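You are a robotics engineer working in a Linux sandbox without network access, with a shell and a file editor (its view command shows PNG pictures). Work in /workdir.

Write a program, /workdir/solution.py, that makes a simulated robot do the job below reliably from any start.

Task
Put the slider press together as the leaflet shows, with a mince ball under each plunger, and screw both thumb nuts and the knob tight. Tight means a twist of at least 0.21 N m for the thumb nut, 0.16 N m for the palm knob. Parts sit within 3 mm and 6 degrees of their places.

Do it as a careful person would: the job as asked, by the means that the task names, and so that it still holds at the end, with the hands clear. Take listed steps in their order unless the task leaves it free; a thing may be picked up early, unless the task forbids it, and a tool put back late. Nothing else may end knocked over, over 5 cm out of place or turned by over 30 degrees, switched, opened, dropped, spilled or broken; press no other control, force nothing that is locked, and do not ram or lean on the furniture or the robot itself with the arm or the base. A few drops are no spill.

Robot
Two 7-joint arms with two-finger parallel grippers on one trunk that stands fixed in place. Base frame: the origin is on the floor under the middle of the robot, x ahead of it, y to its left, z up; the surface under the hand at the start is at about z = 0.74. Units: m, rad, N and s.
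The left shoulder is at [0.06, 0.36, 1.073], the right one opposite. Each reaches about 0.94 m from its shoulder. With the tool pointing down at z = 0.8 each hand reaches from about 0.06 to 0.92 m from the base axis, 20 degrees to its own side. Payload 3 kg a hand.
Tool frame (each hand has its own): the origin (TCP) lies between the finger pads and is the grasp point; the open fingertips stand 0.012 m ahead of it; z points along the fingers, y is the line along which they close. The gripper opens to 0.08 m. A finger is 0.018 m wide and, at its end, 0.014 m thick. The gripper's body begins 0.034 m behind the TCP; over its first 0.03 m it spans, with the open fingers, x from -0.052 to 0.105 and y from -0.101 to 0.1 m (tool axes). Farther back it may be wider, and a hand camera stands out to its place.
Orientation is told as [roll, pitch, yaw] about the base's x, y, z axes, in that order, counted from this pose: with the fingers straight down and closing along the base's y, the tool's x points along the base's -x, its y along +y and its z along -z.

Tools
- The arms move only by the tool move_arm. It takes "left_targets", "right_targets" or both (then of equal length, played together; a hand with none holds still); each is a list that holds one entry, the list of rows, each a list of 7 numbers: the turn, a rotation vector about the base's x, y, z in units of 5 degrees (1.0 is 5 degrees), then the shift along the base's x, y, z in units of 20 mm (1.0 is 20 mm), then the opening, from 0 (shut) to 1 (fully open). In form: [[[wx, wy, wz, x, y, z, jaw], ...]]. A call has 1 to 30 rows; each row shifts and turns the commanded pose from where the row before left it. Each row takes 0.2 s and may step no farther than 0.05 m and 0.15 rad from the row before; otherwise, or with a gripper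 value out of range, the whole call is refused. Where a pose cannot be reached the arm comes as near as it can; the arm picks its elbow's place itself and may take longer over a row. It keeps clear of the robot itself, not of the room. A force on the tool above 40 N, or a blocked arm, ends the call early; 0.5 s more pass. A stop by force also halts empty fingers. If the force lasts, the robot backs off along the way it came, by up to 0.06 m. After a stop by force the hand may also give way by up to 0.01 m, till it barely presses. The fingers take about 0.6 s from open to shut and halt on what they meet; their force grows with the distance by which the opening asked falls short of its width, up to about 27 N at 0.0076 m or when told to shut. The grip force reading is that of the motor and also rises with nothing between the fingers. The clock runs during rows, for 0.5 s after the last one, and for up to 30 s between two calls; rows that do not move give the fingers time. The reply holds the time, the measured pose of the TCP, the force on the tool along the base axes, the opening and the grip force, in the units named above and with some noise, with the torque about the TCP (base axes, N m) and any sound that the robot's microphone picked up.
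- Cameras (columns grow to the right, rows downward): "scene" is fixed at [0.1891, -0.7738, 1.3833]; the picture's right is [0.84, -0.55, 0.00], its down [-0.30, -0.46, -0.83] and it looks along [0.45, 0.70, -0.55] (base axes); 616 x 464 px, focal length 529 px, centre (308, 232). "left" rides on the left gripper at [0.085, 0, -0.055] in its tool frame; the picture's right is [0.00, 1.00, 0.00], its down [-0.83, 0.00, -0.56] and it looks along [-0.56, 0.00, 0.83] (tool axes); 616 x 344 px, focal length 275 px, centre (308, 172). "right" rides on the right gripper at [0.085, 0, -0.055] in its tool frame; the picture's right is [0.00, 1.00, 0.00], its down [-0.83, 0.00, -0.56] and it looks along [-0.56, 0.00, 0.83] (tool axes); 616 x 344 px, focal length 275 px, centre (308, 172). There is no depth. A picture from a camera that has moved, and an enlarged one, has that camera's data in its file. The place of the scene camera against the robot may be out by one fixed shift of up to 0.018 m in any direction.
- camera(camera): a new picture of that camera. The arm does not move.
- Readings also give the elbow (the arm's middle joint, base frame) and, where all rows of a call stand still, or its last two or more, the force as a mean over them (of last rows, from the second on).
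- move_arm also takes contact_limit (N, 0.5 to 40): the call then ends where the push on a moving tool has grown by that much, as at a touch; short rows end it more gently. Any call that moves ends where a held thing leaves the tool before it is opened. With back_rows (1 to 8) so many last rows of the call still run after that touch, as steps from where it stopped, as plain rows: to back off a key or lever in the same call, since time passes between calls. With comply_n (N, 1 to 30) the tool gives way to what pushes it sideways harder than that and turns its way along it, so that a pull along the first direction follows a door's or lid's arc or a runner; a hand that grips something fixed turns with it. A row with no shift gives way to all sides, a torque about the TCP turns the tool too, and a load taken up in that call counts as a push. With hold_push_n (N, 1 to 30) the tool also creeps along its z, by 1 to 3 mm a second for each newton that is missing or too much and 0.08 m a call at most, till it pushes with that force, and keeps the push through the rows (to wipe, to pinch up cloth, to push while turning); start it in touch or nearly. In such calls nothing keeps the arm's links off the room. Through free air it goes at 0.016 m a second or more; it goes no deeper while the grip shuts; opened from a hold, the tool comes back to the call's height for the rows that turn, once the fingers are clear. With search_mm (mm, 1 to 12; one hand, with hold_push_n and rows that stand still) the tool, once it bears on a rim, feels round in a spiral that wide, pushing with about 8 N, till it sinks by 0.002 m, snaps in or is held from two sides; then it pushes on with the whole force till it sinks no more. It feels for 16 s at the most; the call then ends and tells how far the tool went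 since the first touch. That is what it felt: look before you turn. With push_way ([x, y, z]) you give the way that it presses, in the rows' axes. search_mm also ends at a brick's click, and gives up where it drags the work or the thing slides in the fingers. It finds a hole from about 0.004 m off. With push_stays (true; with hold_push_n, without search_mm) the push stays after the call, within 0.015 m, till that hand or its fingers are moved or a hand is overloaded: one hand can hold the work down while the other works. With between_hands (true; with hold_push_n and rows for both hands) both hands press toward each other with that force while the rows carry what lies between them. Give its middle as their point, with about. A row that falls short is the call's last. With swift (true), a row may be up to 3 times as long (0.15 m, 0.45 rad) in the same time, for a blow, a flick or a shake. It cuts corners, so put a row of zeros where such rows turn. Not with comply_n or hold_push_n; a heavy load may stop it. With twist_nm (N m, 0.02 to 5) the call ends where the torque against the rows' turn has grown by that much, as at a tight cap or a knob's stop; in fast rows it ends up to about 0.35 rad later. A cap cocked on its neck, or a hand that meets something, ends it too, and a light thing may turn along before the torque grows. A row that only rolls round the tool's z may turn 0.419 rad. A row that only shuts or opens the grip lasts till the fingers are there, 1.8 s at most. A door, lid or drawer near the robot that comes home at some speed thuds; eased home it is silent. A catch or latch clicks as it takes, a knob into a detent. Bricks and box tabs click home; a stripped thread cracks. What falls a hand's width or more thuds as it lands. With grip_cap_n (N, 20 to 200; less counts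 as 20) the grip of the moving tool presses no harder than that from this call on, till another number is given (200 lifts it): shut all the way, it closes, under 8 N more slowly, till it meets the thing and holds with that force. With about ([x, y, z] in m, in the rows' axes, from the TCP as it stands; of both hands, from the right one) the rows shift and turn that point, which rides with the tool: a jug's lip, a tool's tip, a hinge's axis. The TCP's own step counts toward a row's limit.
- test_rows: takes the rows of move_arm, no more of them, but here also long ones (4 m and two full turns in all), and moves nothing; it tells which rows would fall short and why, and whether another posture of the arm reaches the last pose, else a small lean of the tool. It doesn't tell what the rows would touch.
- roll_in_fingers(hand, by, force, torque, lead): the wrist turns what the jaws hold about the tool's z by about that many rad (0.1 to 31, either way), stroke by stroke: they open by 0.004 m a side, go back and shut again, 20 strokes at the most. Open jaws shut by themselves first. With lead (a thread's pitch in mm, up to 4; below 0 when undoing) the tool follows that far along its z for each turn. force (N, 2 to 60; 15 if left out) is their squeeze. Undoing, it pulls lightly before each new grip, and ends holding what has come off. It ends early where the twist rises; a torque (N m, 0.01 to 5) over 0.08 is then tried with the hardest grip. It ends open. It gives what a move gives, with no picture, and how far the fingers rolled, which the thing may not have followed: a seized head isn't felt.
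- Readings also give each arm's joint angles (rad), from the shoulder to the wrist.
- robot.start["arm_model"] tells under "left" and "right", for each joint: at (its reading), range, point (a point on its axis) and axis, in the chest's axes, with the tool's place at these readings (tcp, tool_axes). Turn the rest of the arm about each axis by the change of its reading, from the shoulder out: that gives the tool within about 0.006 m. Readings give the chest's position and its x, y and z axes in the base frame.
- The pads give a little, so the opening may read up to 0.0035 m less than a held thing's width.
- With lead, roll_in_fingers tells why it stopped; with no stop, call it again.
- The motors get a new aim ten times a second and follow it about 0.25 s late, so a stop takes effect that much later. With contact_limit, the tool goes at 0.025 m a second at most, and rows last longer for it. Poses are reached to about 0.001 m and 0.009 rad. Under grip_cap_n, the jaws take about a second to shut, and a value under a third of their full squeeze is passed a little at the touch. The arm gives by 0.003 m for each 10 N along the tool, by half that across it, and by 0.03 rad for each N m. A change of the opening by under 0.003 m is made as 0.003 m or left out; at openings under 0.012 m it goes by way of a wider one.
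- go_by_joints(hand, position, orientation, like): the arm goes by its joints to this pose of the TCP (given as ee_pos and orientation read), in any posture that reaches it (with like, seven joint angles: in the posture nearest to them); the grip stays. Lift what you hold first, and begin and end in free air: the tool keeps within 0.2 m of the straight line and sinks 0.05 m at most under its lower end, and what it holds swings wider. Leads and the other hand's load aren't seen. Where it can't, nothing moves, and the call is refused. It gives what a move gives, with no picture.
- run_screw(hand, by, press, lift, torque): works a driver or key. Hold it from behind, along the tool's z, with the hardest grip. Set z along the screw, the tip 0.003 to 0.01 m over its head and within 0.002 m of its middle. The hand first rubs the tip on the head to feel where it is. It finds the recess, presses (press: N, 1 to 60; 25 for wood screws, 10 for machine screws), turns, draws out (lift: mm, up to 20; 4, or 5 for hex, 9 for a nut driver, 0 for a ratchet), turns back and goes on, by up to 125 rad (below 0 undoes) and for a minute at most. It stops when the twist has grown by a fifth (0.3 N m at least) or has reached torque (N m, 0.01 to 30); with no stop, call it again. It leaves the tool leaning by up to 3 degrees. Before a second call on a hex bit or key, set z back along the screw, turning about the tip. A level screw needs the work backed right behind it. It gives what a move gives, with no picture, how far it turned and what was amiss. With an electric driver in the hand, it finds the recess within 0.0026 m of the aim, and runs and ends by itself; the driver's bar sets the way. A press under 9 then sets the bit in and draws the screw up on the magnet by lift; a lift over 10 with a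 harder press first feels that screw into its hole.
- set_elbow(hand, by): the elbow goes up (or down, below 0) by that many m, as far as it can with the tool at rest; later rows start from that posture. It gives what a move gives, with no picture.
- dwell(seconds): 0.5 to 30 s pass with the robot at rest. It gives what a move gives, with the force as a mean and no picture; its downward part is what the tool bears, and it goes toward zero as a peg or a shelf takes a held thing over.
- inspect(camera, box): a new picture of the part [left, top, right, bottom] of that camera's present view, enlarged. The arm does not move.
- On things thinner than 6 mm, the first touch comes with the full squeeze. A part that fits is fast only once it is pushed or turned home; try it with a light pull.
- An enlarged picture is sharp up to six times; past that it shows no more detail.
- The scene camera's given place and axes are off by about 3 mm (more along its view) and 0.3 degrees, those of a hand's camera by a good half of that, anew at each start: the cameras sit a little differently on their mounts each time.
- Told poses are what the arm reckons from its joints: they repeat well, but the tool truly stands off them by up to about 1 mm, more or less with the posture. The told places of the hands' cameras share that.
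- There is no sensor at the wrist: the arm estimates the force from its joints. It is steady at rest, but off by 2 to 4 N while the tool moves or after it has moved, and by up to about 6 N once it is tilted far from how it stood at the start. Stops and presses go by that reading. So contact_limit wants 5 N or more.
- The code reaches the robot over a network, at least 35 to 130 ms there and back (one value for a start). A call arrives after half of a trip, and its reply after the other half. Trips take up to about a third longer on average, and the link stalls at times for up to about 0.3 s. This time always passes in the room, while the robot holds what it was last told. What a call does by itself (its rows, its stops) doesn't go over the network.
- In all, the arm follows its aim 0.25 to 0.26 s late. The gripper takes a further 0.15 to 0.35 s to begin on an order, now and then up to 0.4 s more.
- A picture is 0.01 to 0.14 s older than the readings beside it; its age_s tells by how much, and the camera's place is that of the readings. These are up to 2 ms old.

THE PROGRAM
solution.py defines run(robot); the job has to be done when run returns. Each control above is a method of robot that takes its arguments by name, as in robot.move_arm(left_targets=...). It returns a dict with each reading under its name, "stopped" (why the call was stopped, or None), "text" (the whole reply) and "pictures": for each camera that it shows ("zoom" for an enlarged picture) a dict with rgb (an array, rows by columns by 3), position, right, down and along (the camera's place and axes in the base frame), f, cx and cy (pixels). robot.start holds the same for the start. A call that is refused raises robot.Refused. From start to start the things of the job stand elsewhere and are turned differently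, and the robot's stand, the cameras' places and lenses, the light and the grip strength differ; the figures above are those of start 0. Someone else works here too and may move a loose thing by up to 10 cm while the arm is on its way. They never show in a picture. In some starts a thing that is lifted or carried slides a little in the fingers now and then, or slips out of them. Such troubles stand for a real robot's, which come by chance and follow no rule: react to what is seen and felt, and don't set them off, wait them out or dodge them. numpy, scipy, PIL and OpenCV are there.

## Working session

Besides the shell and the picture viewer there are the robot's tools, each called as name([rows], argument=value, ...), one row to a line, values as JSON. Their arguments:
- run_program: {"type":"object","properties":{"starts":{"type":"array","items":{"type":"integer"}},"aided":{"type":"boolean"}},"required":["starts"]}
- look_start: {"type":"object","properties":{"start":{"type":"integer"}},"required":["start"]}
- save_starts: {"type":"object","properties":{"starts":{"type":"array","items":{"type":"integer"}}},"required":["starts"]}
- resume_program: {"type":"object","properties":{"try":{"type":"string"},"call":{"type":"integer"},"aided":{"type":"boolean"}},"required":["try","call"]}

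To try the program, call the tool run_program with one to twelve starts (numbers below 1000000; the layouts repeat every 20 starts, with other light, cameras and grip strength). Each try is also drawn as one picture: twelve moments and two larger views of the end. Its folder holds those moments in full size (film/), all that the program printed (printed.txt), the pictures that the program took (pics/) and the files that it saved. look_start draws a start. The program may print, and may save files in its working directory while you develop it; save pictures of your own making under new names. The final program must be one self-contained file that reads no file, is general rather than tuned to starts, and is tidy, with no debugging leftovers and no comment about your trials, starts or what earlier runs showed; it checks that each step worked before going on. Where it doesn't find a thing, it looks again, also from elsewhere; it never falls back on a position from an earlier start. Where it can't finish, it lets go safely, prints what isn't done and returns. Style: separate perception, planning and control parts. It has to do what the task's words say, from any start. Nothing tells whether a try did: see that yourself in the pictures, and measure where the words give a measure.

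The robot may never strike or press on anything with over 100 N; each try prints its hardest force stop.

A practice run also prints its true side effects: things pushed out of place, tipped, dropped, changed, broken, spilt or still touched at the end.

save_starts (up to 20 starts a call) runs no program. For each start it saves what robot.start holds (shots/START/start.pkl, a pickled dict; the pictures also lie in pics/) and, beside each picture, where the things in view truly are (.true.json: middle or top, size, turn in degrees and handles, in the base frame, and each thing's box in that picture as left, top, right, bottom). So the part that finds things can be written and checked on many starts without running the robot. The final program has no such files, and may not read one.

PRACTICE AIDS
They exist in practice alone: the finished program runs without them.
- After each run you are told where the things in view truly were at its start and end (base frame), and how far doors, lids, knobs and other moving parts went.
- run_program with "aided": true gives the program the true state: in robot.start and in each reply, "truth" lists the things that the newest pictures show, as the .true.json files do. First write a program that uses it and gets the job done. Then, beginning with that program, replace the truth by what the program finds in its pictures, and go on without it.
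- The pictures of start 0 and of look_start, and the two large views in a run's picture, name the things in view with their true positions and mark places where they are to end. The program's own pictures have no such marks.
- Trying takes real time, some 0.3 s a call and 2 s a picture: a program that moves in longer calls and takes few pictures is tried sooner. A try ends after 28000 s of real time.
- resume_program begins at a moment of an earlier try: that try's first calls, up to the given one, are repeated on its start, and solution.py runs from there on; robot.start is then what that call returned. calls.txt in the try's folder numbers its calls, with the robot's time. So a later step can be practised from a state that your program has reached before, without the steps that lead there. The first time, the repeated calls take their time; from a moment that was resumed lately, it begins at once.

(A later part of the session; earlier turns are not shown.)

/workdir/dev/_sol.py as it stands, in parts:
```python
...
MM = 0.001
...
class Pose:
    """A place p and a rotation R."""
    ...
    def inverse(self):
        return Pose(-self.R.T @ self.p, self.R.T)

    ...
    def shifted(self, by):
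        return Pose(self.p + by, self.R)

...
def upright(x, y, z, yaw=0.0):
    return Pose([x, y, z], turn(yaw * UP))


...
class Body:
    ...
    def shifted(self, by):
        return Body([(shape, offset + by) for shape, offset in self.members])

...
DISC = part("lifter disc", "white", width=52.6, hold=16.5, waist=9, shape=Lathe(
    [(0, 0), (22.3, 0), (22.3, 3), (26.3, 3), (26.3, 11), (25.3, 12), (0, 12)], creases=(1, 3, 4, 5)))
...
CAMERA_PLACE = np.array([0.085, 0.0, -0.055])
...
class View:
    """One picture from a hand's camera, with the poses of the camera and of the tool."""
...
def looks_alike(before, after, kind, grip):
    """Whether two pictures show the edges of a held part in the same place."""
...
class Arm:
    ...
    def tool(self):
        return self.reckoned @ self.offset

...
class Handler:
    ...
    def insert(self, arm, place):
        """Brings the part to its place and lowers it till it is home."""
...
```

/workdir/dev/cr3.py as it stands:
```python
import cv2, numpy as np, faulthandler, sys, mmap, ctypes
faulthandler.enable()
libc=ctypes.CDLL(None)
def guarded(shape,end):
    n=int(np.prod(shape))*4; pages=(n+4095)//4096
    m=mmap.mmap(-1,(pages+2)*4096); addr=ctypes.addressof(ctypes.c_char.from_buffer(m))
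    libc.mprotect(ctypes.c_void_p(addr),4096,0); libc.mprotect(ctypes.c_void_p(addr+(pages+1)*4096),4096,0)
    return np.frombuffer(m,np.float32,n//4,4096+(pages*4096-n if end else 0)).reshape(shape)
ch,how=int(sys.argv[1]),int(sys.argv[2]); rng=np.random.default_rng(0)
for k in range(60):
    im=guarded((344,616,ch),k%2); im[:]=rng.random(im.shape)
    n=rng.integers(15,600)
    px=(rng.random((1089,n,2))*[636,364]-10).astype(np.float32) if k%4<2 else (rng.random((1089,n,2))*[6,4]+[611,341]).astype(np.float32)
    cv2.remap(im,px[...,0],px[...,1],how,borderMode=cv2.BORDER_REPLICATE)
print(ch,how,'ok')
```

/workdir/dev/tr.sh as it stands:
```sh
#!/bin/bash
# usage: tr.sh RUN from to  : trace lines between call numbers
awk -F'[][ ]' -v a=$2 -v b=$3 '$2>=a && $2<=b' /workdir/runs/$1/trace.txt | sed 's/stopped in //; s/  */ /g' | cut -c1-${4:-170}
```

run_program(starts=[78], aided=true)

```text
start 78: the program ran to its end; ended at 101 s after 63 calls; force stops 0; side effects: none; picture: runs/041_start78/film.png
truly, at the start (base frame, m): press base middle [0.612, -0.063, 0.817], turned 93.0 degrees; lifter disc middle [0.35, -0.099, 0.746], turned 53.0 degrees; mould ring middle [0.28, 0.126, 0.773], turned -100.0 degrees; mince ball middle [0.499, -0.148, 0.76], turned -126.0 degrees; plunger middle [0.384, 0.141, 0.761], turned -142.0 degrees; lifter disc middle [0.662, 0.153, 0.746], turned 69.0 degrees; mould ring middle [0.402, 0.254, 0.773], turned 77.0 degrees; mince ball middle [0.474, -0.363, 0.765], turned -69.0 degrees; plunger middle [0.528, 0.212, 0.761], turned 172.0 degrees; lifter disc middle [0.332, 0.353, 0.746], turned -6.0 degrees; mould ring middle [0.756, 0.299, 0.773], turned -130.0 degrees; mince ball middle [0.452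, -0.541, 0.76], turned -133.0 degrees; plunger middle [0.531, 0.365, 0.761], turned -73.0 degrees; press bar middle [0.426, -0.083, 0.753], turned -89.0 degrees; press spring middle [0.482, -0.217, 0.789], turned -152.0 degrees; guide bush middle [0.486, 0.045, 0.75], turned -24.0 degrees
truly, at the end (base frame, m): press base middle [0.612, -0.063, 0.817], turned 93.0 degrees; lifter disc middle [0.35, -0.099, 0.746], turned 53.0 degrees; mould ring middle [0.28, 0.126, 0.773], turned -100.0 degrees; mince ball middle [0.499, -0.148, 0.76], turned -126.0 degrees; plunger middle [0.384, 0.141, 0.761], turned -142.0 degrees; lifter disc middle [0.662, 0.153, 0.746], turned 69.0 degrees; mould ring middle [0.402, 0.254, 0.773], turned 77.0 degrees; mince ball middle [0.474, -0.363, 0.765], turned -69.0 degrees; plunger middle [0.528, 0.212, 0.761], turned 172.0 degrees; lifter disc middle [0.612, -0.062, 0.764], turned -71.0 degrees; mould ring middle [0.756, 0.299, 0.773], turned -130.0 degrees; mince ball middle [0.452, -0.541, 0.76], turned -133.0 degrees; plunger middle [0.531, 0.365, 0.761], turned -73.0 degrees; press bar middle [0.426, -0.083, 0.753], turned -89.0 degrees; press spring middle [0.482, -0.217, 0.789], turned -152.0 degrees; guide bush middle [0.486, 0.045, 0.75], turned -24.0 degrees
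CRASH  "solution.py", line 2113, in travel
    test = self.link.call("test_rows", **{f"{self.hand}_targets": [self.rows_through(whole, 0.15)[0]]})
  File "solution.py", line 2787, in _lim
    if _T['n'] > 62: raise RuntimeError('limit')
                     ^^^^^^^^^^^^^^^^^^^^^^^^^^^
RuntimeError: limit
```

```bash
cd /workdir && cat runs/041_start78/fault.txt | head -20; tail -n 4 runs/041_start78/trace.txt | cut -c1-200
```

```text
(-1, -1) (-1, -1) (8388608, -1) 2
                     ^^^^^^^^^^^^^^^^^^^^^^^^^^^
RuntimeError: limit

[63 101] END elbow 0.3891
```

```bash
cd /workdir/dev && grep -n "Sobel" ../src/*.py | cut -c1-140; cat > cr4.py <<'E'
import sys
sys.argv=['x','2','1']
exec(open('cr3.py').read().split("ch,how=")[0])
rng=np.random.default_rng(0)
for k in range(200):
    im=guarded((344,616,3),k%2); im[:]=rng.random(im.shape)
    for o in ((1,0),(0,1)): cv2.Sobel(im,cv2.CV_32F,*o,dst=guarded((344,616,3),k%2))
print('sobel ok',flush=True)
for k in range(300):
    im=guarded((344,616,2),k%2); im[:]=rng.random(im.shape)
    n=int(rng.integers(15,600)); r=int(rng.choice([1,1089]))
    x,y=guarded((r,n),k%2),guarded((r,n),k%2); x[:]=rng.random((r,n))*636-10; y[:]=rng.random((r,n))*364-10
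    cv2.remap(im,x,y,1,dst=guarded((r,n,2),k%2),borderMode=cv2.BORDER_REPLICATE)
print('remap ok')
E
python3 cr4.py 2>&1 | head -5
```

```text
../src/50_survey.py:25:        slope = np.hypot(cv2.Sobel(sharp, -1, 1, 0), cv2.Sobel(sharp, -1, 0, 1)) / 8
../src/58_measuring.py:53:    across, down = (cv2.Sobel(view.edge_tones, cv2.CV_32F, *order) for order in ((1, 0), (0, 1)))
sobel ok
remap ok
```

```bash
cd /workdir/dev && cp _sol.py /tmp/_sol_old.py && cat > /tmp/cr5.py <<'E'
import sys; sys.path.insert(0,'/tmp')
from _sol_old import *
import faulthandler, json, time, os
faulthandler.enable()
MOUNT=Pose(CAMERA_PLACE,np.array([[0,1,0],[-0.8271,0,-0.5621],[-0.5621,0,0.8271]]).T)
def load(n,run='040_start78'):
    j=json.load(open(f'/workdir/runs/{run}/pics/{n}.json')); j['rgb']=cv2.imread(f'/workdir/runs/{run}/pics/{n}.png')[...,::-1].copy()
    return j
a,b=load('060_zoom'),load('068_zoom'); t=time.time(); k=0; junk=[]
while time.time()-t<200:
    va,vb=[View(p,'left',MOUNT,0.051,Pose()) for p in (a,b)]
    grip=va.tool.inverse()@upright(.332,.353,.74,0)
    junk=junk[-5:]+[np.zeros(np.random.randint(1,3000000))]
    looks_alike(va,vb,DISC,grip.shifted(np.random.randn(3)*4*MM)); k+=1
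print('ok',k)
E
(python3 /tmp/cr5.py > /tmp/cr5.out 2>&1 &) ; cd ..; dev/tr.sh 040_start76 135 250 170 | grep -v "fit#\|lineup" | head -70
```

```text
[139 223] move l [468.2 -50.8 34.5] F [1.9 1.1 1.6] Tz0.13 gap51.2 gf24 
[139 223] feel short0.4 drift [ -0.6 -0.4 -14.5]
[140 224] move l [468.3 -50.8 33.6] F [2. 0.7 0.2] Tz0.19 gap59.2 gf0 
[142 226] SEATED disc 
[142 226] TAKE disc right [534.4 112.8 740. ] yaw172 lean0 tilt0
[148 242] move r [533.1 114.1 16.8] F [-1.4 -1.9 1.4] Tz0.22 gap67.0 gf0 
[148 242] feel short-0.0 drift [ -0.3 -0.3 -19.8]
[150 244] move r [533. 114.4 16.9] F [-0.8 -1.5 1.4] Tz0.20 gap51.2 gf25 
[152 246] move r [533.5 114. 36.3] F [-1.1 -1.1 -2.6] Tz0.09 gap51.2 gf25 
[152 246] INSERT disc 0.08
[154 248] move r [534.1 113.9 151.4] F [ 0. -1.7 -0.3] Tz0.08 gap31.5 gf0 row 4 (right hand): the held thing left the tool
[154 248] MISHAP the right arm did not get where it was sent
[174 273] SURVEY base [ 473.3 -130.1 739.9] -86.1 missing {} [] guesses [('disc', [535, 113, 746]), ('ball', [230, -400, 760]), ('ball', [366, 234, 760]), ('ball', [268, 
[174 273] STUDY disc [534.8 113.1 746. ]
[183 293] best sup0.77 n1014 tilt1
[183 293] STUDIED (array([532.7, 114.6, 746. ]), 0, '')
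[183 293] STUDY ball [ 230.2 -399.6 760.5]
[183 293] STUDIED None
[183 293] TAKE disc left [532.7 114.6 740. ] yaw-75 lean0 tilt0
[189 313] move l [533. 113.8 16.4] F [ 1.2 1.6 -0.2] Tz0.13 gap67.0 gf0 
[189 313] feel short0.2 drift [ 0.3 0.3 -21. ]
[191 315] move l [532.9 113.9 16.4] F [ 1.2 1.6 -0.3] Tz0.13 gap51.2 gf25 
[193 317] move l [532.9 113.9 37. ] F [ 1.3 0.6 -1.1] Tz-0.24 gap51.2 gf25 
[193 317] INSERT disc 0.08
[201 328] move l [ 479.7 -210.3 34.2] F [2.4 1.8 2.3] Tz0.20 gap51.2 gf25 
[201 328] feel short0.5 drift [ -0.1 0.2 -15.1]
[202 329] move l [ 479.4 -209.8 33.5] F [-0.7 1.3 0.8] Tz0.02 gap59.2 gf0 
[204 330] SEATED disc 
[204 330] TAKE bar right [ 371.8 -163.6 740. ] yaw91 lean0 tilt0
[210 346] move r [ 373.6 -164. 14.1] F [-1.4 -2.6 2.6] Tz0.10 gap50.0 gf0 
[210 346] feel short0.1 drift [ 0.6 0.1 -33.8]
[214 349] move r [ 371.9 -163.8 15.9] F [-1.2 -2.5 0.9] Tz0.14 gap36.0 gf25 
[216 351] move r [ 373. -164.8 37.3] F [-1.5 -1.3 -4.3] Tz0.15 gap36.0 gf25 
[216 351] PUTDOWN bar (array([270., 150.]), 0)
[219 355] moved [ 2.2 -0. 4.9]
[219 355] SLID [ 2.6 0.2 21.3] tilt0.4
[222 358] move r [271.3 152. 21.3] F [-1. -1.6 -1.6] Tz0.03 gap35.7 gf25 
[222 358] feel short0.8 drift [ -0.4 0. -16.3]
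[223 360] move r [271.3 152. 21.4] F [-1. -1.9 1.8] Tz0.04 gap43.7 gf0 
[225 361] TAKE ring left [451.5 167.6 740. ] yaw-22 lean0 tilt0
[231 375] move l [451.2 166.9 57.1] F [ 0.9 -0.3 0.7] Tz0.17 gap74.2 gf0 
[231 375] feel short0.1 drift [ 0.2 0.3 -30.2]
[235 378] move l [451.9 167.4 56.7] F [1.5 0.9 1.2] Tz0.14 gap59.7 gf25 
[237 380] move l [452.2 165.8 76.8] F [ 0.2 0.6 -3.2] Tz-0.11 gap59.7 gf25 
[237 380] INSERT ring 0.0
[239 382] move l [452.1 165. 169.6] F [ 0.8 1.5 -1.9] Tz-0.04 gap0.0 gf20 row 4 (left hand): the held thing left the tool
[239 382] MISHAP the left arm did not get where it was sent
[240 383] move l [452.2 164.8 169.7] F [ 1.4 1. -2.3] Tz0.00 gap8.0 gf0 
[250 394] SWING 2 q [-0.2 -0.8 0.1 2.7 0.1 1.4 -0.1] room0.024
```

View /workdir/runs/040_start76/film.png

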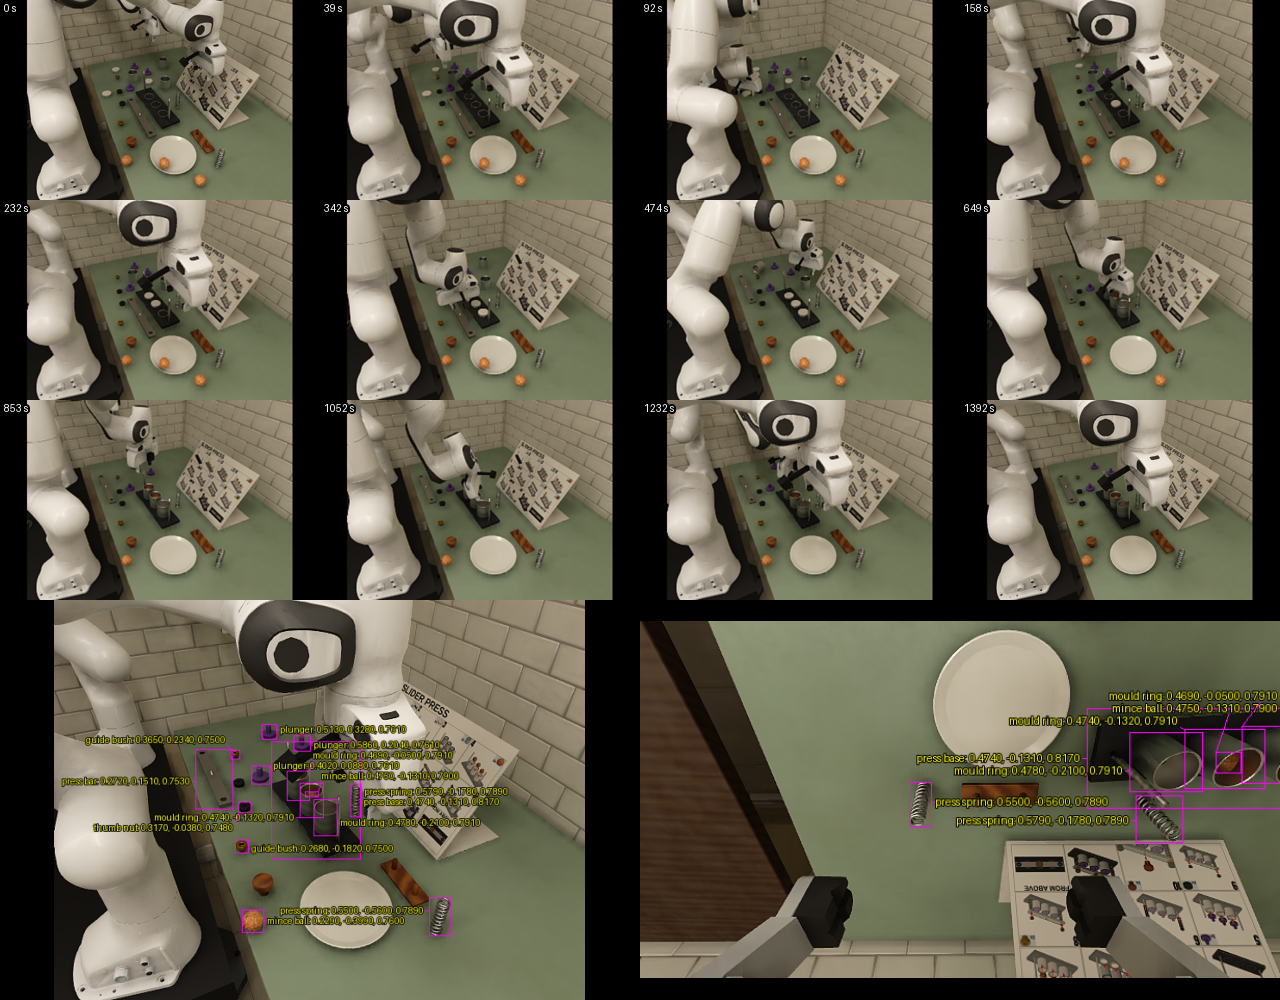

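```bash
cd /workdir; grep -E "SURVEY|STUD|best|TAKE ball" runs/040_start76/trace.txt | sed 's/  */ /g' | cut -c1-230 | head -44; cat /tmp/cr5.out
```

```text
[41 62] SURVEY base [ 473.3 -130.3 740. ] -86.2 missing {} [] guesses []
[92 141] SURVEY base [ 473.6 -130.8 740. ] -86.2 missing {} [] guesses [('disc', [420, 387, 746]), ('ball', [552, -473, 768]), ('disc', [830, 20, 766]), ('ball', [366, 234, 760]), ('ball', [268, -186, 760])]
[92 141] STUDY disc [420.2 386.8 746. ]
[101 164] best sup0.77 n1015 tilt1
[101 164] STUDIED (array([420.5, 386.7, 746. ]), 0, '')
[101 164] STUDY ball [ 552.1 -472.8 768.5]
[114 188] best sup0.27 n430 tilt0
[114 188] best sup0.27 n389 tilt0
[114 188] STUDIED None
[174 273] SURVEY base [ 473.3 -130.1 739.9] -86.1 missing {} [] guesses [('disc', [535, 113, 746]), ('ball', [230, -400, 760]), ('ball', [366, 234, 760]), ('ball', [268, -182, 760])]
[174 273] STUDY disc [534.8 113.1 746. ]
[183 293] best sup0.77 n1014 tilt1
[183 293] STUDIED (array([532.7, 114.6, 746. ]), 0, '')
[183 293] STUDY ball [ 230.2 -399.6 760.5]
[183 293] STUDIED None
[262 408] SURVEY base [ 473. -130.4 740.3] -86.1 missing {'ring': 1} [] guesses [('plunger', [588, 203, 760]), ('ball', [228, -399, 760]), ('ring', [412, 336, 770]), ('ring', [376, 288, 770]), ('ring', [512, -156, 770]), ('ball', 
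[262 408] STUDY plunger [588. 203.3 760.5]
[271 431] best sup0.63 n1354 tilt0
[271 431] STUDIED (array([588.3, 203.2, 760.5]), 0, '')
[271 431] STUDY ball [ 228.3 -399. 760.5]
[271 431] STUDIED None
[271 431] STUDY ring [412. 336. 770.]
[284 460] best sup0.63 n1047 tilt90
[284 460] STUDIED (array([404.5, 329.4, 770.3]), 90, '')
[356 560] STUDY ring [410. 330. 773.]
[369 580] best sup0.75 n1286 tilt0
[369 580] STUDIED (array([408.6, 330.5, 773. ]), 0, '')
[394 614] TAKE ball right [ 357.1 -475. 745.2] yaw-22 lean0 tilt0
[422 651] TAKE ball right [ 444.9 -590.1 740. ] yaw-30 lean0 tilt0
[469 709] SURVEY base [ 473.4 -130.4 739.6] -86.2 missing {} [] guesses [('ball', [552, -473, 768]), ('ball', [472, -134, 840]), ('ball', [464, -52, 840])]
[469 709] STUDY ball [ 552.3 -472.9 768.5]
[478 729] best sup0.25 n428 tilt0
[478 729] best sup0.23 n372 tilt0
[478 729] STUDIED None
[478 729] STUDY ball [ 472. -134. 840.]
[487 743] best sup0.43 n427 tilt0
[487 743] best sup0.40 n430 tilt0
[487 743] STUDIED None
[487 743] STUDY ball [464. -52. 840.]
[499 765] best sup0.37 n445 tilt0
[499 765] best sup0.40 n441 tilt0
[499 765] STUDIED None
[499 765] STUDY ball [ 478.7 -210.2 790.1]
[512 789] STUDIED None
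```

```bash
cd /workdir; cat src/59_strays.py; sed -n '/^def aimed_at/,$p' src/60_planning.py; cat src/50_survey.py
```

```text
# ======================================================================================
# Perception: parts that have fallen, and may lie anyhow
# ======================================================================================

PALE = ("white", "steel")


def find_strays(table_map, scene, kind):
    """Guesses at where a missing part lies: patches of its colour that nothing known accounts for."""
    alike = PALE if kind.colour in PALE else (kind.colour,)
    table_map = table_map.behind([thing for thing in scene.things() if thing.kind.colour in alike])
    over_press = np.all(np.abs((table_map.xy - scene.base.p[:2]) @ scene.base.R[:2, :2]) < [0.17, 0.06], -1)
    area = scene.room.is_open(table_map.xy, 0.035) & (np.linalg.norm(table_map.xy, axis=-1) < FARTHEST)
    heights, radius = (kind.girth / 2, 0.045, 0.07, 0.1, 0.14), (kind.girth + kind.height) / 5
    cue = "busy" if kind is SPRING else kind.colour
    scores = np.array([table_map.ring_mean(table_map.layer(cue, height) * area, 0, radius / MM) for height in heights])
    scores[1:] *= over_press
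    peaks = table_map.peaks(scores.max(0), 0.15, 0.06, scene.missing(kind) + 2)
    return [Thing(kind, Pose([*place, TABLE_Z + heights[scores[(..., *cell)].argmax()] - kind.height / 2]))
            for place, _, cell in peaks]


def poses_at(kind, xy, floor, tilts):
    """Poses on a floor in these tilts (in degrees), in so many directions that one of them is near enough to fit."""
    size = np.hypot(kind.girth, kind.height) / 2
    for tilt in np.multiply(tilts, DEG):
        whole = np.pi if kind.reversible and abs(tilt - np.pi / 2) < 1 * DEG else 2 * np.pi
        for yaw in np.linspace(0, whole, max(1, int(whole * np.sin(tilt) * size / 0.006)), endpoint=False):
            yield kind.laid(xy, tilt, yaw, floor)


def fit_loose(views, kind, pose, reach):
    """Fits a part that may be tilted any way."""
    middle = Thing(kind, pose).middle
    free = [*zip(SLIDE_AND_LIFT, (0.05, 0.05, 3 * MM))]
    if kind is not BALL:
        free += [(turning(axis, middle, pose), 0.2) for axis in pose.R.T[:2 if kind.round and kind is not SPRING else 3]]
    return fit_body(views, kind.body, pose, *zip(*free), reach)


def merit_of(fit):
    return (fit.support - 0.3) * fit.count


def best_fit(views, kind, poses):
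    """The best fit from any of the poses. Each picture judges it by itself, as they may disagree a little."""
    fits = [fit_loose(views, kind, pose, 14 * MM) for pose in poses]
    for spins in (8 if kind is SPRING else 1, 1):
        fits = [fit_loose(views, kind, fit.pose @ upright(0, 0, 0, 2 * np.pi * k / spins), 5 * MM)
                for fit in sorted(fits, key=merit_of)[-6:] for k in range(spins)]
    best = max(fits, key=merit_of)
    singly = [fit_body([view], kind.body, best.pose, reach=1.5 * MM) for view in views]
    return replace(best, support=sum(fit.support * fit.count for fit in singly) / max(best.count, 1))


def colour_share(views, colour, points):
    """How many of the points have this colour in the pictures that show them."""
    hits = []
    for view in views:
        pixels = view.project(points)[0]
        pixels = np.round(pixels[view.shows(pixels) & view.unhidden(points)]).astype(int)
        hits += list(Colours(view).layers[colour][pixels[:, 1], pixels[:, 0]])
    return np.mean(hits) if hits else 0.0


def identify(views, scene, guess):
    """The part that the pictures show near the guess, in whatever pose it has; or None.

    The tilts in which it rests by itself are tried first, then those in which it may lean on something.
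    """
    kind, xy = guess.kind, guess.middle[:2]
    views = [view.among(scene.neighbours(guess)) for view in views]

    def has_its_colour(thing, least):
        inner = thing.middle + 0.7 * (thing.cloud() - thing.middle)
        return kind.colour == "steel" or colour_share(views, kind.colour, inner) > least

    if not has_its_colour(guess, 0.05):
        return None
    points = np.vstack([thing.cloud() for thing in scene.things()])
    under = points[(np.linalg.norm(points[:, :2] - xy, axis=1) < 0.012) & (points[:, 2] < guess.middle[2] + 0.015)]
    floors = {TABLE_Z, under[:, 2].max(initial=TABLE_Z)}
    most = 0 if kind in (BALL, BAR) else 90 if kind.reversible else 180
    poses = [guess.pose]
    for tilts in (np.unique(kind.rests[:most + 1]) if most else [0], np.arange(12, most, 15)):
        fit = best_fit(views, kind, poses + [pose for floor in floors for pose in poses_at(kind, xy, floor, tilts)])
        poses = [fit.pose]
        if fit.support > 0.55:
            break
    thing = Thing(kind, kind.reversed(fit.pose) if kind.reversible and fit.pose.axis[2] < 0 else fit.pose)
    if thing.pose.tilt < 4 * DEG:
        thing.pose = upright(*(thing.middle - kind.height / 2 * UP), thing.pose.yaw)
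    lowest = thing.cloud()[:, 2].min()
    floor = min(TABLE_Z, rest_height(thing.middle, scene.props), key=lambda floor: abs(floor - lowest))
    if lowest < floor + 2.5 * MM:
        thing.pose = thing.pose.raised(floor - lowest)
    return thing if fit.support > 0.4 and fit.count > 100 and has_its_colour(thing, 0.5) else None
def aimed_at(mount, point, length, axes):
    """The tool's pose with these axes at which its camera looks at the point from that far."""
    return Pose(point - axes @ (mount.p + length * mount.axis), axes)


def viewpoints(scene, reach, mount, thing):
    """Up to three poses of the tool from which its camera sees the thing from different sides.

    Returns them in the order of the wrist's turn, and how good they are.
    """
    obstacles, options, chosen, total = Obstacles(scene), [], [], 0.0
    points = thing.cloud()[::max(1, len(thing.kind.body.cloud) // 40)]
    least = max(0.19, 1.1 * np.ptp(thing.kind.body.cloud, axis=0).max())
    for yaw, lean in product(np.arange(-180, 180, 30) * DEG, (0, 22 * DEG)):
        for length in least + np.array([0, 0.05, 0.1]):
            tool = aimed_at(mount, thing.middle, length, tool_axes(yaw, lean))
            if (reach.slack(tool) > 0.005 and not reach.has_failed_near(tool)
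                    and obstacles.hand_clearance(reach, tool, FULL_OPENING) > 0.015):
                seen = 1 - np.mean(hidden_by(scene.neighbours(thing), points, tool.apply(mount.p)))
                options.append((2 * seen - 3 * length - 0.1 * abs(reach.twist(tool)), tool))
                break

    def merit(option):
        sight = (option[1] @ mount).axis
        return option[0] + min([np.linalg.norm(sight - (other @ mount).axis) for other in chosen] + [0.7])

    while options and len(chosen) < 3:
        best = options.pop(int(np.argmax([merit(option) for option in options])))
        total += merit(best)
        chosen.append(best[1])
    return sorted(chosen, key=reach.twist), total


def either_side(tool, by):
    return [tool.shifted(side * by * tool.R[:, 1]) for side in (1, -1)]

# ======================================================================================
# Perception: colours, and a map of the table from several pictures
# ======================================================================================

# ln(red / green) and ln(blue / green), less the same for the table's green.
TINTS = {"green": (0.0, 0.0), "grey": (0.13, 0.15), "purple": (0.5, 0.85),
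         "warm": (0.55, -0.33), "brass": (0.42, -1.0), "wood": (0.72, -0.62)}


class Colours:
    """A picture's pixels sorted by material; the table sets the scale for colour and light."""

    def __init__(self, view):
        self.view = view
        logs = np.log(cv2.GaussianBlur(view.rgb.astype(np.float32), (0, 0), 0.9) + 4)
        logs -= self._table_colour(logs)
        tint = logs[..., [0, 2]] - logs[..., 1:2]
        nearest = np.argmin([np.sum((tint - t) ** 2, -1) for t in np.float32(list(TINTS.values()))], 0)
        self.layers = {name: nearest == i for i, name in enumerate(TINTS)}
        green, grey = self.layers["green"], self.layers["grey"]
        light = logs.mean(-1)
        light -= self._spread(light, green & (view.covered == 0), 0.116 * view.f)
        sharp = view.tones(0.6).mean(-1)
        slope = np.hypot(cv2.Sobel(sharp, -1, 1, 0), cv2.Sobel(sharp, -1, 0, 1)) / 8
        self.layers.update(white=grey & (light > 0.3), black=(grey | green) & (light < -0.55),
                           steel=grey & (light > -0.5), warm=self.layers["warm"] | self.layers["wood"],
                           light=light, busy=np.clip(slope / 0.08, 0, 1) * (grey | green))

    def _table_colour(self, logs):
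        height, width = logs.shape[:2]
        pixels = np.stack(np.meshgrid(np.arange(0, width, 3), np.arange(0, height, 3)), -1).reshape(-1, 2)
        x, y, _ = self.view.on_plane(pixels, TABLE_Z).T
        pixels = pixels[(x > 0.28) & (x < 0.95) & (np.abs(y) < 0.6) & self.view.shows(pixels)]
        colours = logs[pixels[:, 1], pixels[:, 0]] if len(pixels) > 50 else logs.reshape(-1, 3)
        greenness = colours[:, 1] - 0.8 * colours[:, 0] - 0.2 * colours[:, 2]
        return np.median(colours[greenness > np.percentile(greenness, 60)], 0)

    @staticmethod
    def _spread(values, where, radius):
        """The values' mean over the chosen pixels, within about this radius round each pixel."""
        size = values.shape[::-1]
        small = [cv2.resize(np.float32(m), (size[0] // 8, size[1] // 8), interpolation=cv2.INTER_AREA)
                 for m in (values * where, where)]
        total, weight = (cv2.GaussianBlur(m, (0, 0), radius / 8) for m in small)
        return cv2.resize(total / (weight + 0.01), size)


def kernel(inner, outer, cell):
    """Averages over a ring."""
    line = np.arange(-np.ceil(outer / cell), np.ceil(outer / cell) + 1) * cell
    radius = np.hypot(*np.meshgrid(line, line))
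    ring = np.clip((outer - radius) / cell + 0.5, 0, 1) * np.clip((radius - inner) / cell + 0.5 + (inner == 0), 0, 1)
    return np.float32(ring / ring.sum())


def patch_kernel(boxes, yaw, cell):
    """Averages over rectangles (along from, to, across from, to; in mm) turned by yaw."""
    boxes = np.array(boxes, float) * MM
    size = np.ceil(np.hypot(np.abs(boxes[:, :2]).max(), np.abs(boxes[:, 2:]).max()) / cell)
    x, y = np.meshgrid(*[np.arange(-size, size + 1) * cell] * 2, indexing="ij")
    along, across = x * np.cos(yaw) + y * np.sin(yaw), y * np.cos(yaw) - x * np.sin(yaw)
    total = sum(np.clip(np.minimum(along - a, b - along) / cell + 0.5, 0, 1)
                * np.clip(np.minimum(across - c, d - across) / cell + 0.5, 0, 1) for a, b, c, d in boxes)
    return np.float32(total / total.sum())


class TableMap:
    """What the pictures show at each spot of a level plane, averaged over the pictures."""
    CELL = 2 * MM

    def __init__(self, views, low=(0.14, -0.80), high=(1.10, 0.76)):
        self.views, self.colours = views, [Colours(view) for view in views]
        self.low = np.array(low)
        lines = [np.arange(a, b, self.CELL) for a, b in zip(low, high)]
        self.xy = np.stack(np.meshgrid(*lines, indexing="ij"), -1)
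        self._plane = (None, None)

    def behind(self, things):
        """The same map without what these things cover in the pictures."""
        table_map = copy.copy(self)
        table_map.views, table_map._plane = [reduce(View.behind, things, view) for view in self.views], (None, None)
        return table_map

    def _sight(self, height):
        if self._plane[0] != height:
            points = np.dstack([self.xy, np.full(self.xy.shape[:2], TABLE_Z + height)])
            sights = []
            for view in self.views:
                pixels, depths = view.project(points)
                steep = (view.eye[2] - TABLE_Z - height) / np.linalg.norm(points - view.eye, axis=-1)
                sights.append((np.float32(pixels), np.float32(view.shows(pixels) * (depths > 0.05) * steep ** 3)))
            self._plane = (height, sights)
        return self._plane[1]

    def layer(self, name, height):
        sights = self._sight(height)
        total = sum(sample(np.float32(c.layers[name]), pixels) * weight
                    for c, (pixels, weight) in zip(self.colours, sights))
        return total / (sum(weight for _, weight in sights) + 0.01)

    def ring_mean(self, layer, inner, outer):
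        return cv2.filter2D(layer, -1, kernel(inner * MM, outer * MM, self.CELL))

    def spot(self, name, height, inside, outside):
        """High where a round patch of the material lies with none of it around (sizes in mm)."""
        layer = self.layer(name, height * MM)
        return self.ring_mean(layer, *inside) - self.ring_mean(layer, *outside)

    def pattern(self, layer, inside, outside, yaws):
        """The same for a pattern of rectangles, in its best direction: scores and directions."""
        best, best_yaws = np.full(layer.shape, -9, np.float32), np.zeros(layer.shape)
        for yaw in yaws:
            score = sum(sign * cv2.filter2D(layer, -1, patch_kernel(boxes, yaw, self.CELL))
                        for sign, boxes in ((1, inside), (-1, outside)))
            best_yaws[score > best] = yaw
            best = np.maximum(best, score)
        return best, best_yaws

    def strip(self, layer, length, width, rim, step=6):
        a, b = length / 2, width / 2
        around = [(-a - rim, a + rim, b, b + rim), (-a - rim, a + rim, -b - rim, -b),
                  (a, a + rim, -b, b), (-a - rim, -a, -b, b)]
        return self.pattern(layer, [(-a, a, -b, b)], around, np.arange(-90, 90, step) * DEG)

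    def peaks(self, score, least, apart, count):
        """The best spots as (place, score, cell), no two nearer than apart."""
        score, found = score.copy(), []
        while len(found) < count and score.max() > least:
            cell = np.unravel_index(np.argmax(score), score.shape)
            found.append((self.xy[cell], float(score[cell]), cell))
            score[np.linalg.norm(self.xy - self.xy[cell], axis=-1) < apart] = -9
        return found
```

```bash
cd /workdir; grep -E "SURVEY|STUDIED \(|TAKE ball" runs/040_start76/trace.txt | sed 's/  */ /g' | cut -c1-230 | tail -22; cat /tmp/cr5.out; dev/tr.sh 040_start64 490 720 170 | grep -v "fit#\|lineup\|SWING" | head -90
```

```text
[284 460] STUDIED (array([404.5, 329.4, 770.3]), 90, '')
[369 580] STUDIED (array([408.6, 330.5, 773. ]), 0, '')
[394 614] TAKE ball right [ 357.1 -475. 745.2] yaw-22 lean0 tilt0
[422 651] TAKE ball right [ 444.9 -590.1 740. ] yaw-30 lean0 tilt0
[469 709] SURVEY base [ 473.4 -130.4 739.6] -86.2 missing {} [] guesses [('ball', [552, -473, 768]), ('ball', [472, -134, 840]), ('ball', [464, -52, 840])]
[536 819] SURVEY base [ 473.3 -129.9 739.6] -86.3 missing {} [] guesses [('ball', [228, -399, 760]), ('ball', [470, -128, 840]), ('ball', [468, -50, 840])]
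[554 853] STUDIED (array([470.9, -58. , 833. ]), 0, '')
[554 853] TAKE ball right [470.9 -58. 812.5] yaw60 lean0 tilt0
[581 889] SURVEY base [ 473.1 -130.2 739.6] -86.2 missing {} [] guesses [('ball', [228, -399, 760]), ('ball', [468, -132, 840]), ('ball', [466, -52, 840])]
[599 922] STUDIED (array([472.2, -57.6, 831.6]), 0, '')
[599 922] TAKE ball left [472.2 -57.6 811.1] yaw-45 lean0 tilt0
[630 968] SURVEY base [ 473.2 -130.3 739.6] -86.2 missing {} [] guesses [('ball', [553, -473, 768]), ('ball', [472, -134, 840]), ('ball', [464, -52, 840])]
[700 1081] SURVEY base [ 473.2 -129.9 739.6] -86.2 missing {} [] guesses [('ball', [230, -400, 760]), ('ball', [470, -128, 840]), ('ball', [466, -50, 840])]
[763 1185] SURVEY base [ 473. -130.2 739.6] -86.2 missing {} [] guesses [('ball', [228, -399, 760]), ('ball', [468, -132, 840]), ('ball', [466, -52, 840])]
[781 1217] STUDIED (array([472.2, -57.9, 830.7]), 0, '')
[781 1217] TAKE ball left [472.2 -57.9 810.2] yaw-45 lean0 tilt0
[814 1265] SURVEY base [ 473.4 -130.2 739.6] -86.2 missing {} [] guesses [('ball', [556, -473, 768]), ('ball', [472, -134, 840]), ('ball', [464, -52, 840])]
[832 1296] STUDIED (array([ 466. , -127.1, 830.2]), 0, '')
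[832 1296] TAKE ball right [ 466. -127.1 809.7] yaw30 lean0 tilt0
[861 1333] SURVEY base [ 473.3 -130. 739.6] -86.2 missing {} [] guesses [('ball', [230, -400, 760]), ('ball', [470, -128, 840]), ('ball', [468, -50, 840])]
[879 1367] STUDIED (array([472. , -57.3, 833. ]), 0, '')
[879 1367] TAKE ball left [472. -57.3 812.5] yaw-45 lean0 tilt0
[490 648] move r [ 648.5 -271.8 130.5] F [-0.9 0.7 0.9] Tz0.00 gap50.5 gf0 
[490 648] feel short-0.6 drift [-0.1 -0.2 -1.1]
[491 650] move r [ 648.5 -272.7 130.8] F [-0.6 1.3 0.4] Tz-0.05 gap36.0 gf28 
[492 651] move r [ 648.5 -272.7 130.8] F [-0.2 0.4 0.3] Tz-0.05 gap49.8 gf0 
[497 654] hole [ 0.3 -0.9]
[497 654] TAKE bush right [ 395.3 -265.2 740. ] yaw15 lean0 tilt0
[502 662] move r [ 393.3 -262.8 25.3] F [-0.3 0.1 0.8] Tz0.10 gap41.9 gf0 
[502 662] feel short-0.1 drift [ -0.2 0.2 -17.3]
[506 666] move r [ 394.3 -264.2 23. ] F [-0.9 0.4 0.1] Tz-0.02 gap26.7 gf28 
[508 668] move r [ 391.9 -261.6 40.3] F [-0.4 0.1 -0.9] Tz0.04 gap26.7 gf28 
[508 668] INSERT bush 0.135
[520 681] move r [ 647.8 -273. 148.5] F [0. 0.4 0.5] Tz0.13 gap26.7 gf28 row 7 (right hand): TOUCH
[520 681] feel short5.6 drift [ 1.1 0.2 -28.3]
[521 684] twist short0.1
[522 686] move r [ 646.9 -272.2 142.5] F [-0.6 0.6 1.9] Tz0.31 gap35.0 gf0 
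[524 687] ASTRAY bush 
[524 687] MISHAP the guide bush does not sit in its place
[526 689] go_b r [ 646.6 -272.7 176.5] F [ 0.4 1.2 -0.3] Tz0.16 gap34.7 gf0 
[527 690] go_b r [ 646.7 -272.5 176.7] F [-0.1 0.3 -0.5] Tz0.09 gap34.7 gf0 
[547 714] SURVEY base [ 635.1 -139.7 739.5] -85.1 missing {'bush': 1} [] guesses [('bush', [642, -274, 880]), ('bush', [702, -298, 785])]
[547 714] STUDY bush [ 642. -274. 880.]
[556 729] best sup0.53 n185 tilt89
[556 729] best sup0.57 n164 tilt89
[556 729] STUDIED None
[556 729] STUDY bush [ 702. -298. 785.]
[565 769] STUDIED None
[565 769] STUDY bush [ 646.6 -274.2 867.5]
[574 778] best sup0.73 n708 tilt2
[574 778] STUDIED (array([ 648.1, -273.2, 871.3]), 0, '')
[574 778] TAKE bush right [ 648.1 -273.2 860.8] yaw5 lean0 tilt0
[579 791] move r [ 648.5 -273.7 145.6] F [-0.2 0. 1. ] Tz0.22 gap41.9 gf0 
[579 791] feel short-0.3 drift [ 0.1 -0.5 -21.3]
[583 795] move r [ 648. -272.6 146.8] F [0. 0.5 0.4] Tz-0.01 gap26.7 gf28 
[585 796] move r [ 647.3 -272.8 166.9] F [-0.4 1.9 -4.2] Tz0.05 gap26.7 gf28 
[585 796] PUTDOWN bush (array([ 690., -330.]), 0)
[587 800] move r [ 673.5 -309.8 201.9] F [-2.1 0.1 0.3] Tz0.11 gap0.0 gf21 row 10 (right hand): the held thing left the tool
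[587 800] MISHAP the right arm did not get where it was sent
[588 801] move r [ 673.3 -309.9 201.9] F [-1.8 -0.1 0.2] Tz0.10 gap7.9 gf0 
[608 825] SURVEY base [ 636.1 -163.8 740. ] -84.6 missing {'bush': 1} [] guesses [('bush', [638, -44, 880])]
[608 825] STUDY bush [638. -44. 880.]
[616 844] go_b l [623.1 -33.4 243.2] F [-0.3 1.6 0.4] Tz0.12 gap79.9 gf0 
[617 845] go_b l [622.6 -33.1 242.9] F [ 0.7 0.6 -1.2] Tz0.07 gap79.9 gf0 
[620 848] best sup0.36 n843 tilt59
[620 848] best sup0.79 n782 tilt1
[620 848] STUDIED (array([624.9, -33.3, 887.9]), 0, '')
[620 848] TAKE bush left [624.9 -33.3 877.4] yaw-38 lean0 tilt0
[625 884] move l [626.1 -30.5 163.2] F [ 3.2 -0.2 0. ] Tz0.24 gap41.6 gf0 
[625 884] feel short-0.1 drift [ 0. -0.3 -19.6]
[627 886] move l [626.1 -30.5 163.4] F [ 3. -0.7 1. ] Tz0.22 gap27.4 gf28 
[629 887] move l [625.5 -30.3 165. ] F [-1.6 2.9 3.3] Tz0.26 gap27.1 gf28 row 3 (left hand): TOUCH
[629 887] MISHAP the guide bush did not come up with the hand
[630 888] move l [626.3 -30.5 163.9] F [ 0.6 1.7 -2.4] Tz0.26 gap35.0 gf0 
[641 903] go_b l [334.5 361.7 351.8] F [ 1.3 1.8 -0.6] Tz0.15 gap79.9 gf0 
[651 914] SURVEY base [ 636.1 -163.9 740. ] -84.8 missing {'bush': 1} [] guesses [('bush', [642, -22, 880])]
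[651 914] STUDY bush [642. -22. 880.]
[660 932] best sup0.00 n0 tilt90
[660 932] best sup0.00 n0 tilt162
[660 932] STUDIED None
[660 932] STUDY bush [ 648.2 -298.3 868. ]
[662 959] go_b l [655.6 -4.6 242. ] F [ 0.7 0.7 -0.4] Tz0.16 gap79.9 gf0 
[672 977] STUDIED None
[672 977] MISHAP no guide bush was found
[674 980] go_b r [ 660.9 -316.5 231. ] F [-1.1 0.4 -0.9] Tz0.05 gap79.9 gf0 
[675 981] go_b r [ 660.6 -316. 230.7] F [-0.6 1.3 -0.6] Tz0.17 gap79.9 gf0 
[683 993] go_b r [ 537.9 -139. 350.6] F [-0.1 0.4 -1. ] Tz0.16 gap79.9 gf0 
[684 995] go_b r [ 537.5 -138.7 350.8] F [-0.8 0.4 -1. ] Tz0.15 gap79.9 gf0 
[697 1008] SURVEY base [ 636. -163.8 740. ] -84.8 missing {} [] guesses [('bush', [863, -138, 750]), ('bush', [638, -18, 880])]
[697 1008] STUDY bush [ 863.1 -138.4 750.5]
[706 1027] best sup0.48 n853 tilt13
[706 1027] best sup0.72 n905 tilt31
[706 1027] STUDIED (array([ 850.1, -137.9, 771.5]), 31, '')
[706 1027] TAKE bush right [ 845.6 -134.9 762.6] yaw20 lean20 tilt31
[711 1067] move r [ 851. -138.7 47.7] F [-0.9 1. 4.3] Tz0.15 gap36.6 gf0 row 7 (right hand): TOUCH
[711 1067] feel short10.6 drift [ 1.1 0.8 -21. ]
[711 1067] MISHAP the hand met something beside the guide bush
[719 1081] go_b r [ 497.4 -110.8 351.6] F [-0.6 -0.6 -0.6] Tz-0.03 gap79.9 gf0 
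[720 1082] go_b r [ 497.3 -110.7 351.4] F [-0.8 0. 0.2] Tz0.15 gap79.9 gf0 
```

```bash
cd /workdir; cat /tmp/cr5.out; dev/tr.sh 040_start64 462 526 150 | grep -v "SWING" | head -70; dev/tr.sh 040_start79 600 700 150 | grep -v "SWING\|lineup" | head -60
```

```text
[462 613] move l [489.9 77.8 46.4] F [ 0.3 2. -0.7] Tz0.19 gap27.1 gf28 
[462 613] INSERT bush -0.135
[467 618] fit#100 mark sup0.57 n176 d [-0.1 0.1 0.7] rot [0. 0. 0.]
[472 623] lineup 4 [ 0.2 -0.1 2.4] [-0.1 -0.1 0.4] yaw-32
[473 625] move l [625.9 -5.6 152.1] F [ 0.8 0.6 -2. ] Tz0.11 gap27.1 gf28 row 9 (left hand): TOUCH
[473 625] feel short9.0 drift [ 0.1 -0.6 -33.9]
[474 628] twist short1.0
[475 630] move l [625.2 -5. 144.2] F [-1.1 0.3 -0.2] Tz0.03 gap35.6 gf0 
[477 631] fit#101 part bush sup0.82 n233 d [-0.1 0.2 -1. ] rot [ 0.2 -0.9 -0. ]
[477 631] SEATED bush 
[483 641] fit#102 mark sup0.51 n181 d [-3.7 -0.4 0.6] rot [0. 0. 0.]
[483 641] hole [0.3 2.2]
[489 647] lineup 5 [-0.1 1. -3.5] [-0.2 0. -0.3] yaw95
[490 648] move r [ 648.5 -271.8 130.5] F [-0.9 0.7 0.9] Tz0.00 gap50.5 gf0 
[490 648] feel short-0.6 drift [-0.1 -0.2 -1.1]
[491 650] move r [ 648.5 -272.7 130.8] F [-0.6 1.3 0.4] Tz-0.05 gap36.0 gf28 
[492 651] move r [ 648.5 -272.7 130.8] F [-0.2 0.4 0.3] Tz-0.05 gap49.8 gf0 
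[497 654] fit#103 mark sup0.55 n180 d [ 0.3 -0.2 0.1] rot [0. 0. 0.]
[497 654] hole [ 0.3 -0.9]
[497 654] TAKE bush right [ 395.3 -265.2 740. ] yaw15 lean0 tilt0
[500 659] fit#104 part bush sup0.82 n265 d [-0.4 -0. 0.4] rot [0. 0. 0.]
[502 662] move r [ 393.3 -262.8 25.3] F [-0.3 0.1 0.8] Tz0.10 gap41.9 gf0 
[502 662] feel short-0.1 drift [ -0.2 0.2 -17.3]
[503 662] fit#105 part bush sup0.84 n575 d [ 0.7 0.1 -0.8] rot [0. 0. 0.]
[505 664] lineup 2 [-1.3 1. -2.4] [-0.1 0.1 -0. ] yaw15
[506 666] move r [ 394.3 -264.2 23. ] F [-0.9 0.4 0.1] Tz-0.02 gap26.7 gf28 
[507 666] fit#106 held bush sup0.86 n214 d [-0.1 0.9 -0.2] rot [-0.1 0. -0. ]
[507 666] fit#107 held bush sup0.86 n214 d [0. 0. 0.] rot [-0. -0. -0.]
[508 668] move r [ 391.9 -261.6 40.3] F [-0.4 0.1 -0.9] Tz0.04 gap26.7 gf28 
[508 668] INSERT bush 0.135
[513 673] fit#108 mark sup0.58 n180 d [-0. -0.5 0.5] rot [0. 0. 0.]
[519 679] lineup 5 [-0.8 -0.3 -2.9] [-0.1 -0.1 0. ] yaw13
[520 681] move r [ 647.8 -273. 148.5] F [0. 0.4 0.5] Tz0.13 gap26.7 gf28 row 7 (right hand): TOUCH
[520 681] feel short5.6 drift [ 1.1 0.2 -28.3]
[521 684] twist short0.1
[522 686] move r [ 646.9 -272.2 142.5] F [-0.6 0.6 1.9] Tz0.31 gap35.0 gf0 
[524 687] fit#109 part bush sup0.82 n235 d [-0.1 0.2 -3. ] rot [ 0.2 0.5 -0. ]
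[524 687] ASTRAY bush 
[524 687] MISHAP the guide bush does not sit in its place
[526 689] go_b r [ 646.6 -272.7 176.5] F [ 0.4 1.2 -0.3] Tz0.16 gap34.7 gf0 
[601 780] move r [ 538.7 -141.8 146.7] F [-1.1 0. 0.5] Tz0.10 gap26.5 gf35 
[601 780] feel short1.0 drift [ 0. -0.1 -45.9]
[602 781] move r [ 538.7 -141.9 145.5] F [-0.7 0.1 -1.5] Tz0.07 gap34.6 gf0 
[604 782] fit#115 part bush sup0.84 n230 d [-0.6 0.6 -1.4] rot [ 0. -0.9 0. ]
[604 782] SEATED bush 
[610 792] fit#116 mark sup0.80 n183 d [ 1.5 -1. 0.9] rot [0. 0. 0.]
[610 792] hole [0.6 0.2]
[610 792] TAKE bush left [405.1 345.1 740. ] yaw-0 lean0 tilt0
[613 796] fit#117 part bush sup0.80 n263 d [0.2 0.2 0.1] rot [0. 0. 0.]
[615 798] move l [406.9 345.1 26.1] F [0.3 0. 2.8] Tz0.00 gap41.8 gf0 
[615 798] feel short0.1 drift [ -0.4 0.2 -20.5]
[616 798] fit#118 part bush sup0.76 n577 d [ 0.1 -0. -0. ] rot [0. 0. 0.]
[619 802] move l [406.5 343.8 26.8] F [1.2 0.7 2.4] Tz-0.02 gap26.6 gf35 
[620 802] fit#119 held bush sup0.79 n214 d [-0.1 -0.1 -0.1] rot [-0. -0. 0.]
[620 802] fit#120 held bush sup0.79 n214 d [0. 0. 0.] rot [-0. -0. 0.]
[621 804] move l [406.7 344.9 47.4] F [ 0.8 -0.1 1.5] Tz-0.01 gap26.6 gf35 
[621 804] INSERT bush 0.135
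[626 808] fit#121 mark sup0.57 n176 d [0.2 0.2 0.4] rot [0. 0. 0.]
[632 815] move l [549. 128.5 151.7] F [ 1.1 -0.7 -0.6] Tz0.06 gap26.6 gf34 row 9 (left hand): TOUCH
[632 815] feel short7.7 drift [ -0. 0.3 -35.4]
[636 827] twist short1.3
[637 828] move l [546.9 130.2 145.1] F [ 1.5 -0.2 1.8] Tz0.00 gap34.6 gf0 
[639 830] fit#122 part bush sup0.82 n237 d [-1.5 -0.3 -1.8] rot [ 2.6 -4.3 -0.1]
[639 830] ASTRAY bush 
[639 830] MISHAP the guide bush does not sit in its place
[659 851] SURVEY base [541.9 -5.1 739.6] 88.1 missing {'bush': 1} [] guesses [('bush', [540, 132, 880])]
[659 851] STUDY bush [540. 132. 880.]
[668 865] best sup0.65 n45 tilt61
[668 865] STUDIED None
[668 865] STUDY bush [546.4 129.8 867.6]
[678 888] best sup0.80 n697 tilt3
[678 888] STUDIED (array([547.7, 128.4, 869.3]), 0, '')
[678 888] TAKE nut right [324.5 116.2 740. ] yaw60 lean0 tilt0
[681 900] fit#123 part nut sup0.86 n272 d [ 0.4 -1.5 0.6] rot [0. 0. 0.]
[683 903] move r [326.3 116.2 16. ] F [1.3 0.8 0.1] Tz0.00 gap45.7 gf0 
[683 903] feel short0.3 drift [ 0.2 0.1 -24.2]
[684 903] fit#124 part nut sup0.78 n557 d [ 0.6 0.2 -0.7] rot [0. 0. 0.]
[687 906] move r [325.7 114.8 19.4] F [ 1.1 0.4 -0.3] Tz-0.03 gap31.0 gf35 
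[688 906] fit#125 held nut sup0.83 n173 d [-0.1 -0.1 -0.1] rot [-0.1 0. 0. ]
[688 906] fit#126 held nut sup0.83 n173 d [-0. -0. -0.] rot [ 0. -0. -0.]
[689 908] move r [325.8 115.8 43. ] F [-0.2 -0.1 -0.9] Tz-0.08 gap31.0 gf35 
[689 908] INSERT nut -0.135
[694 914] fit#127 mark sup0.69 n162 d [-0.2 -1.9 0.2] rot [0. 0. 0.]
[700 920] move r [ 538.7 -141.6 165.8] F [1.2 0.6 0.4] Tz0.08 gap31.0 gf34 row 4 (right hand): TOUCH
[700 920] feel short-0.2 drift [ -0.4 -0.1 -16.3]
```

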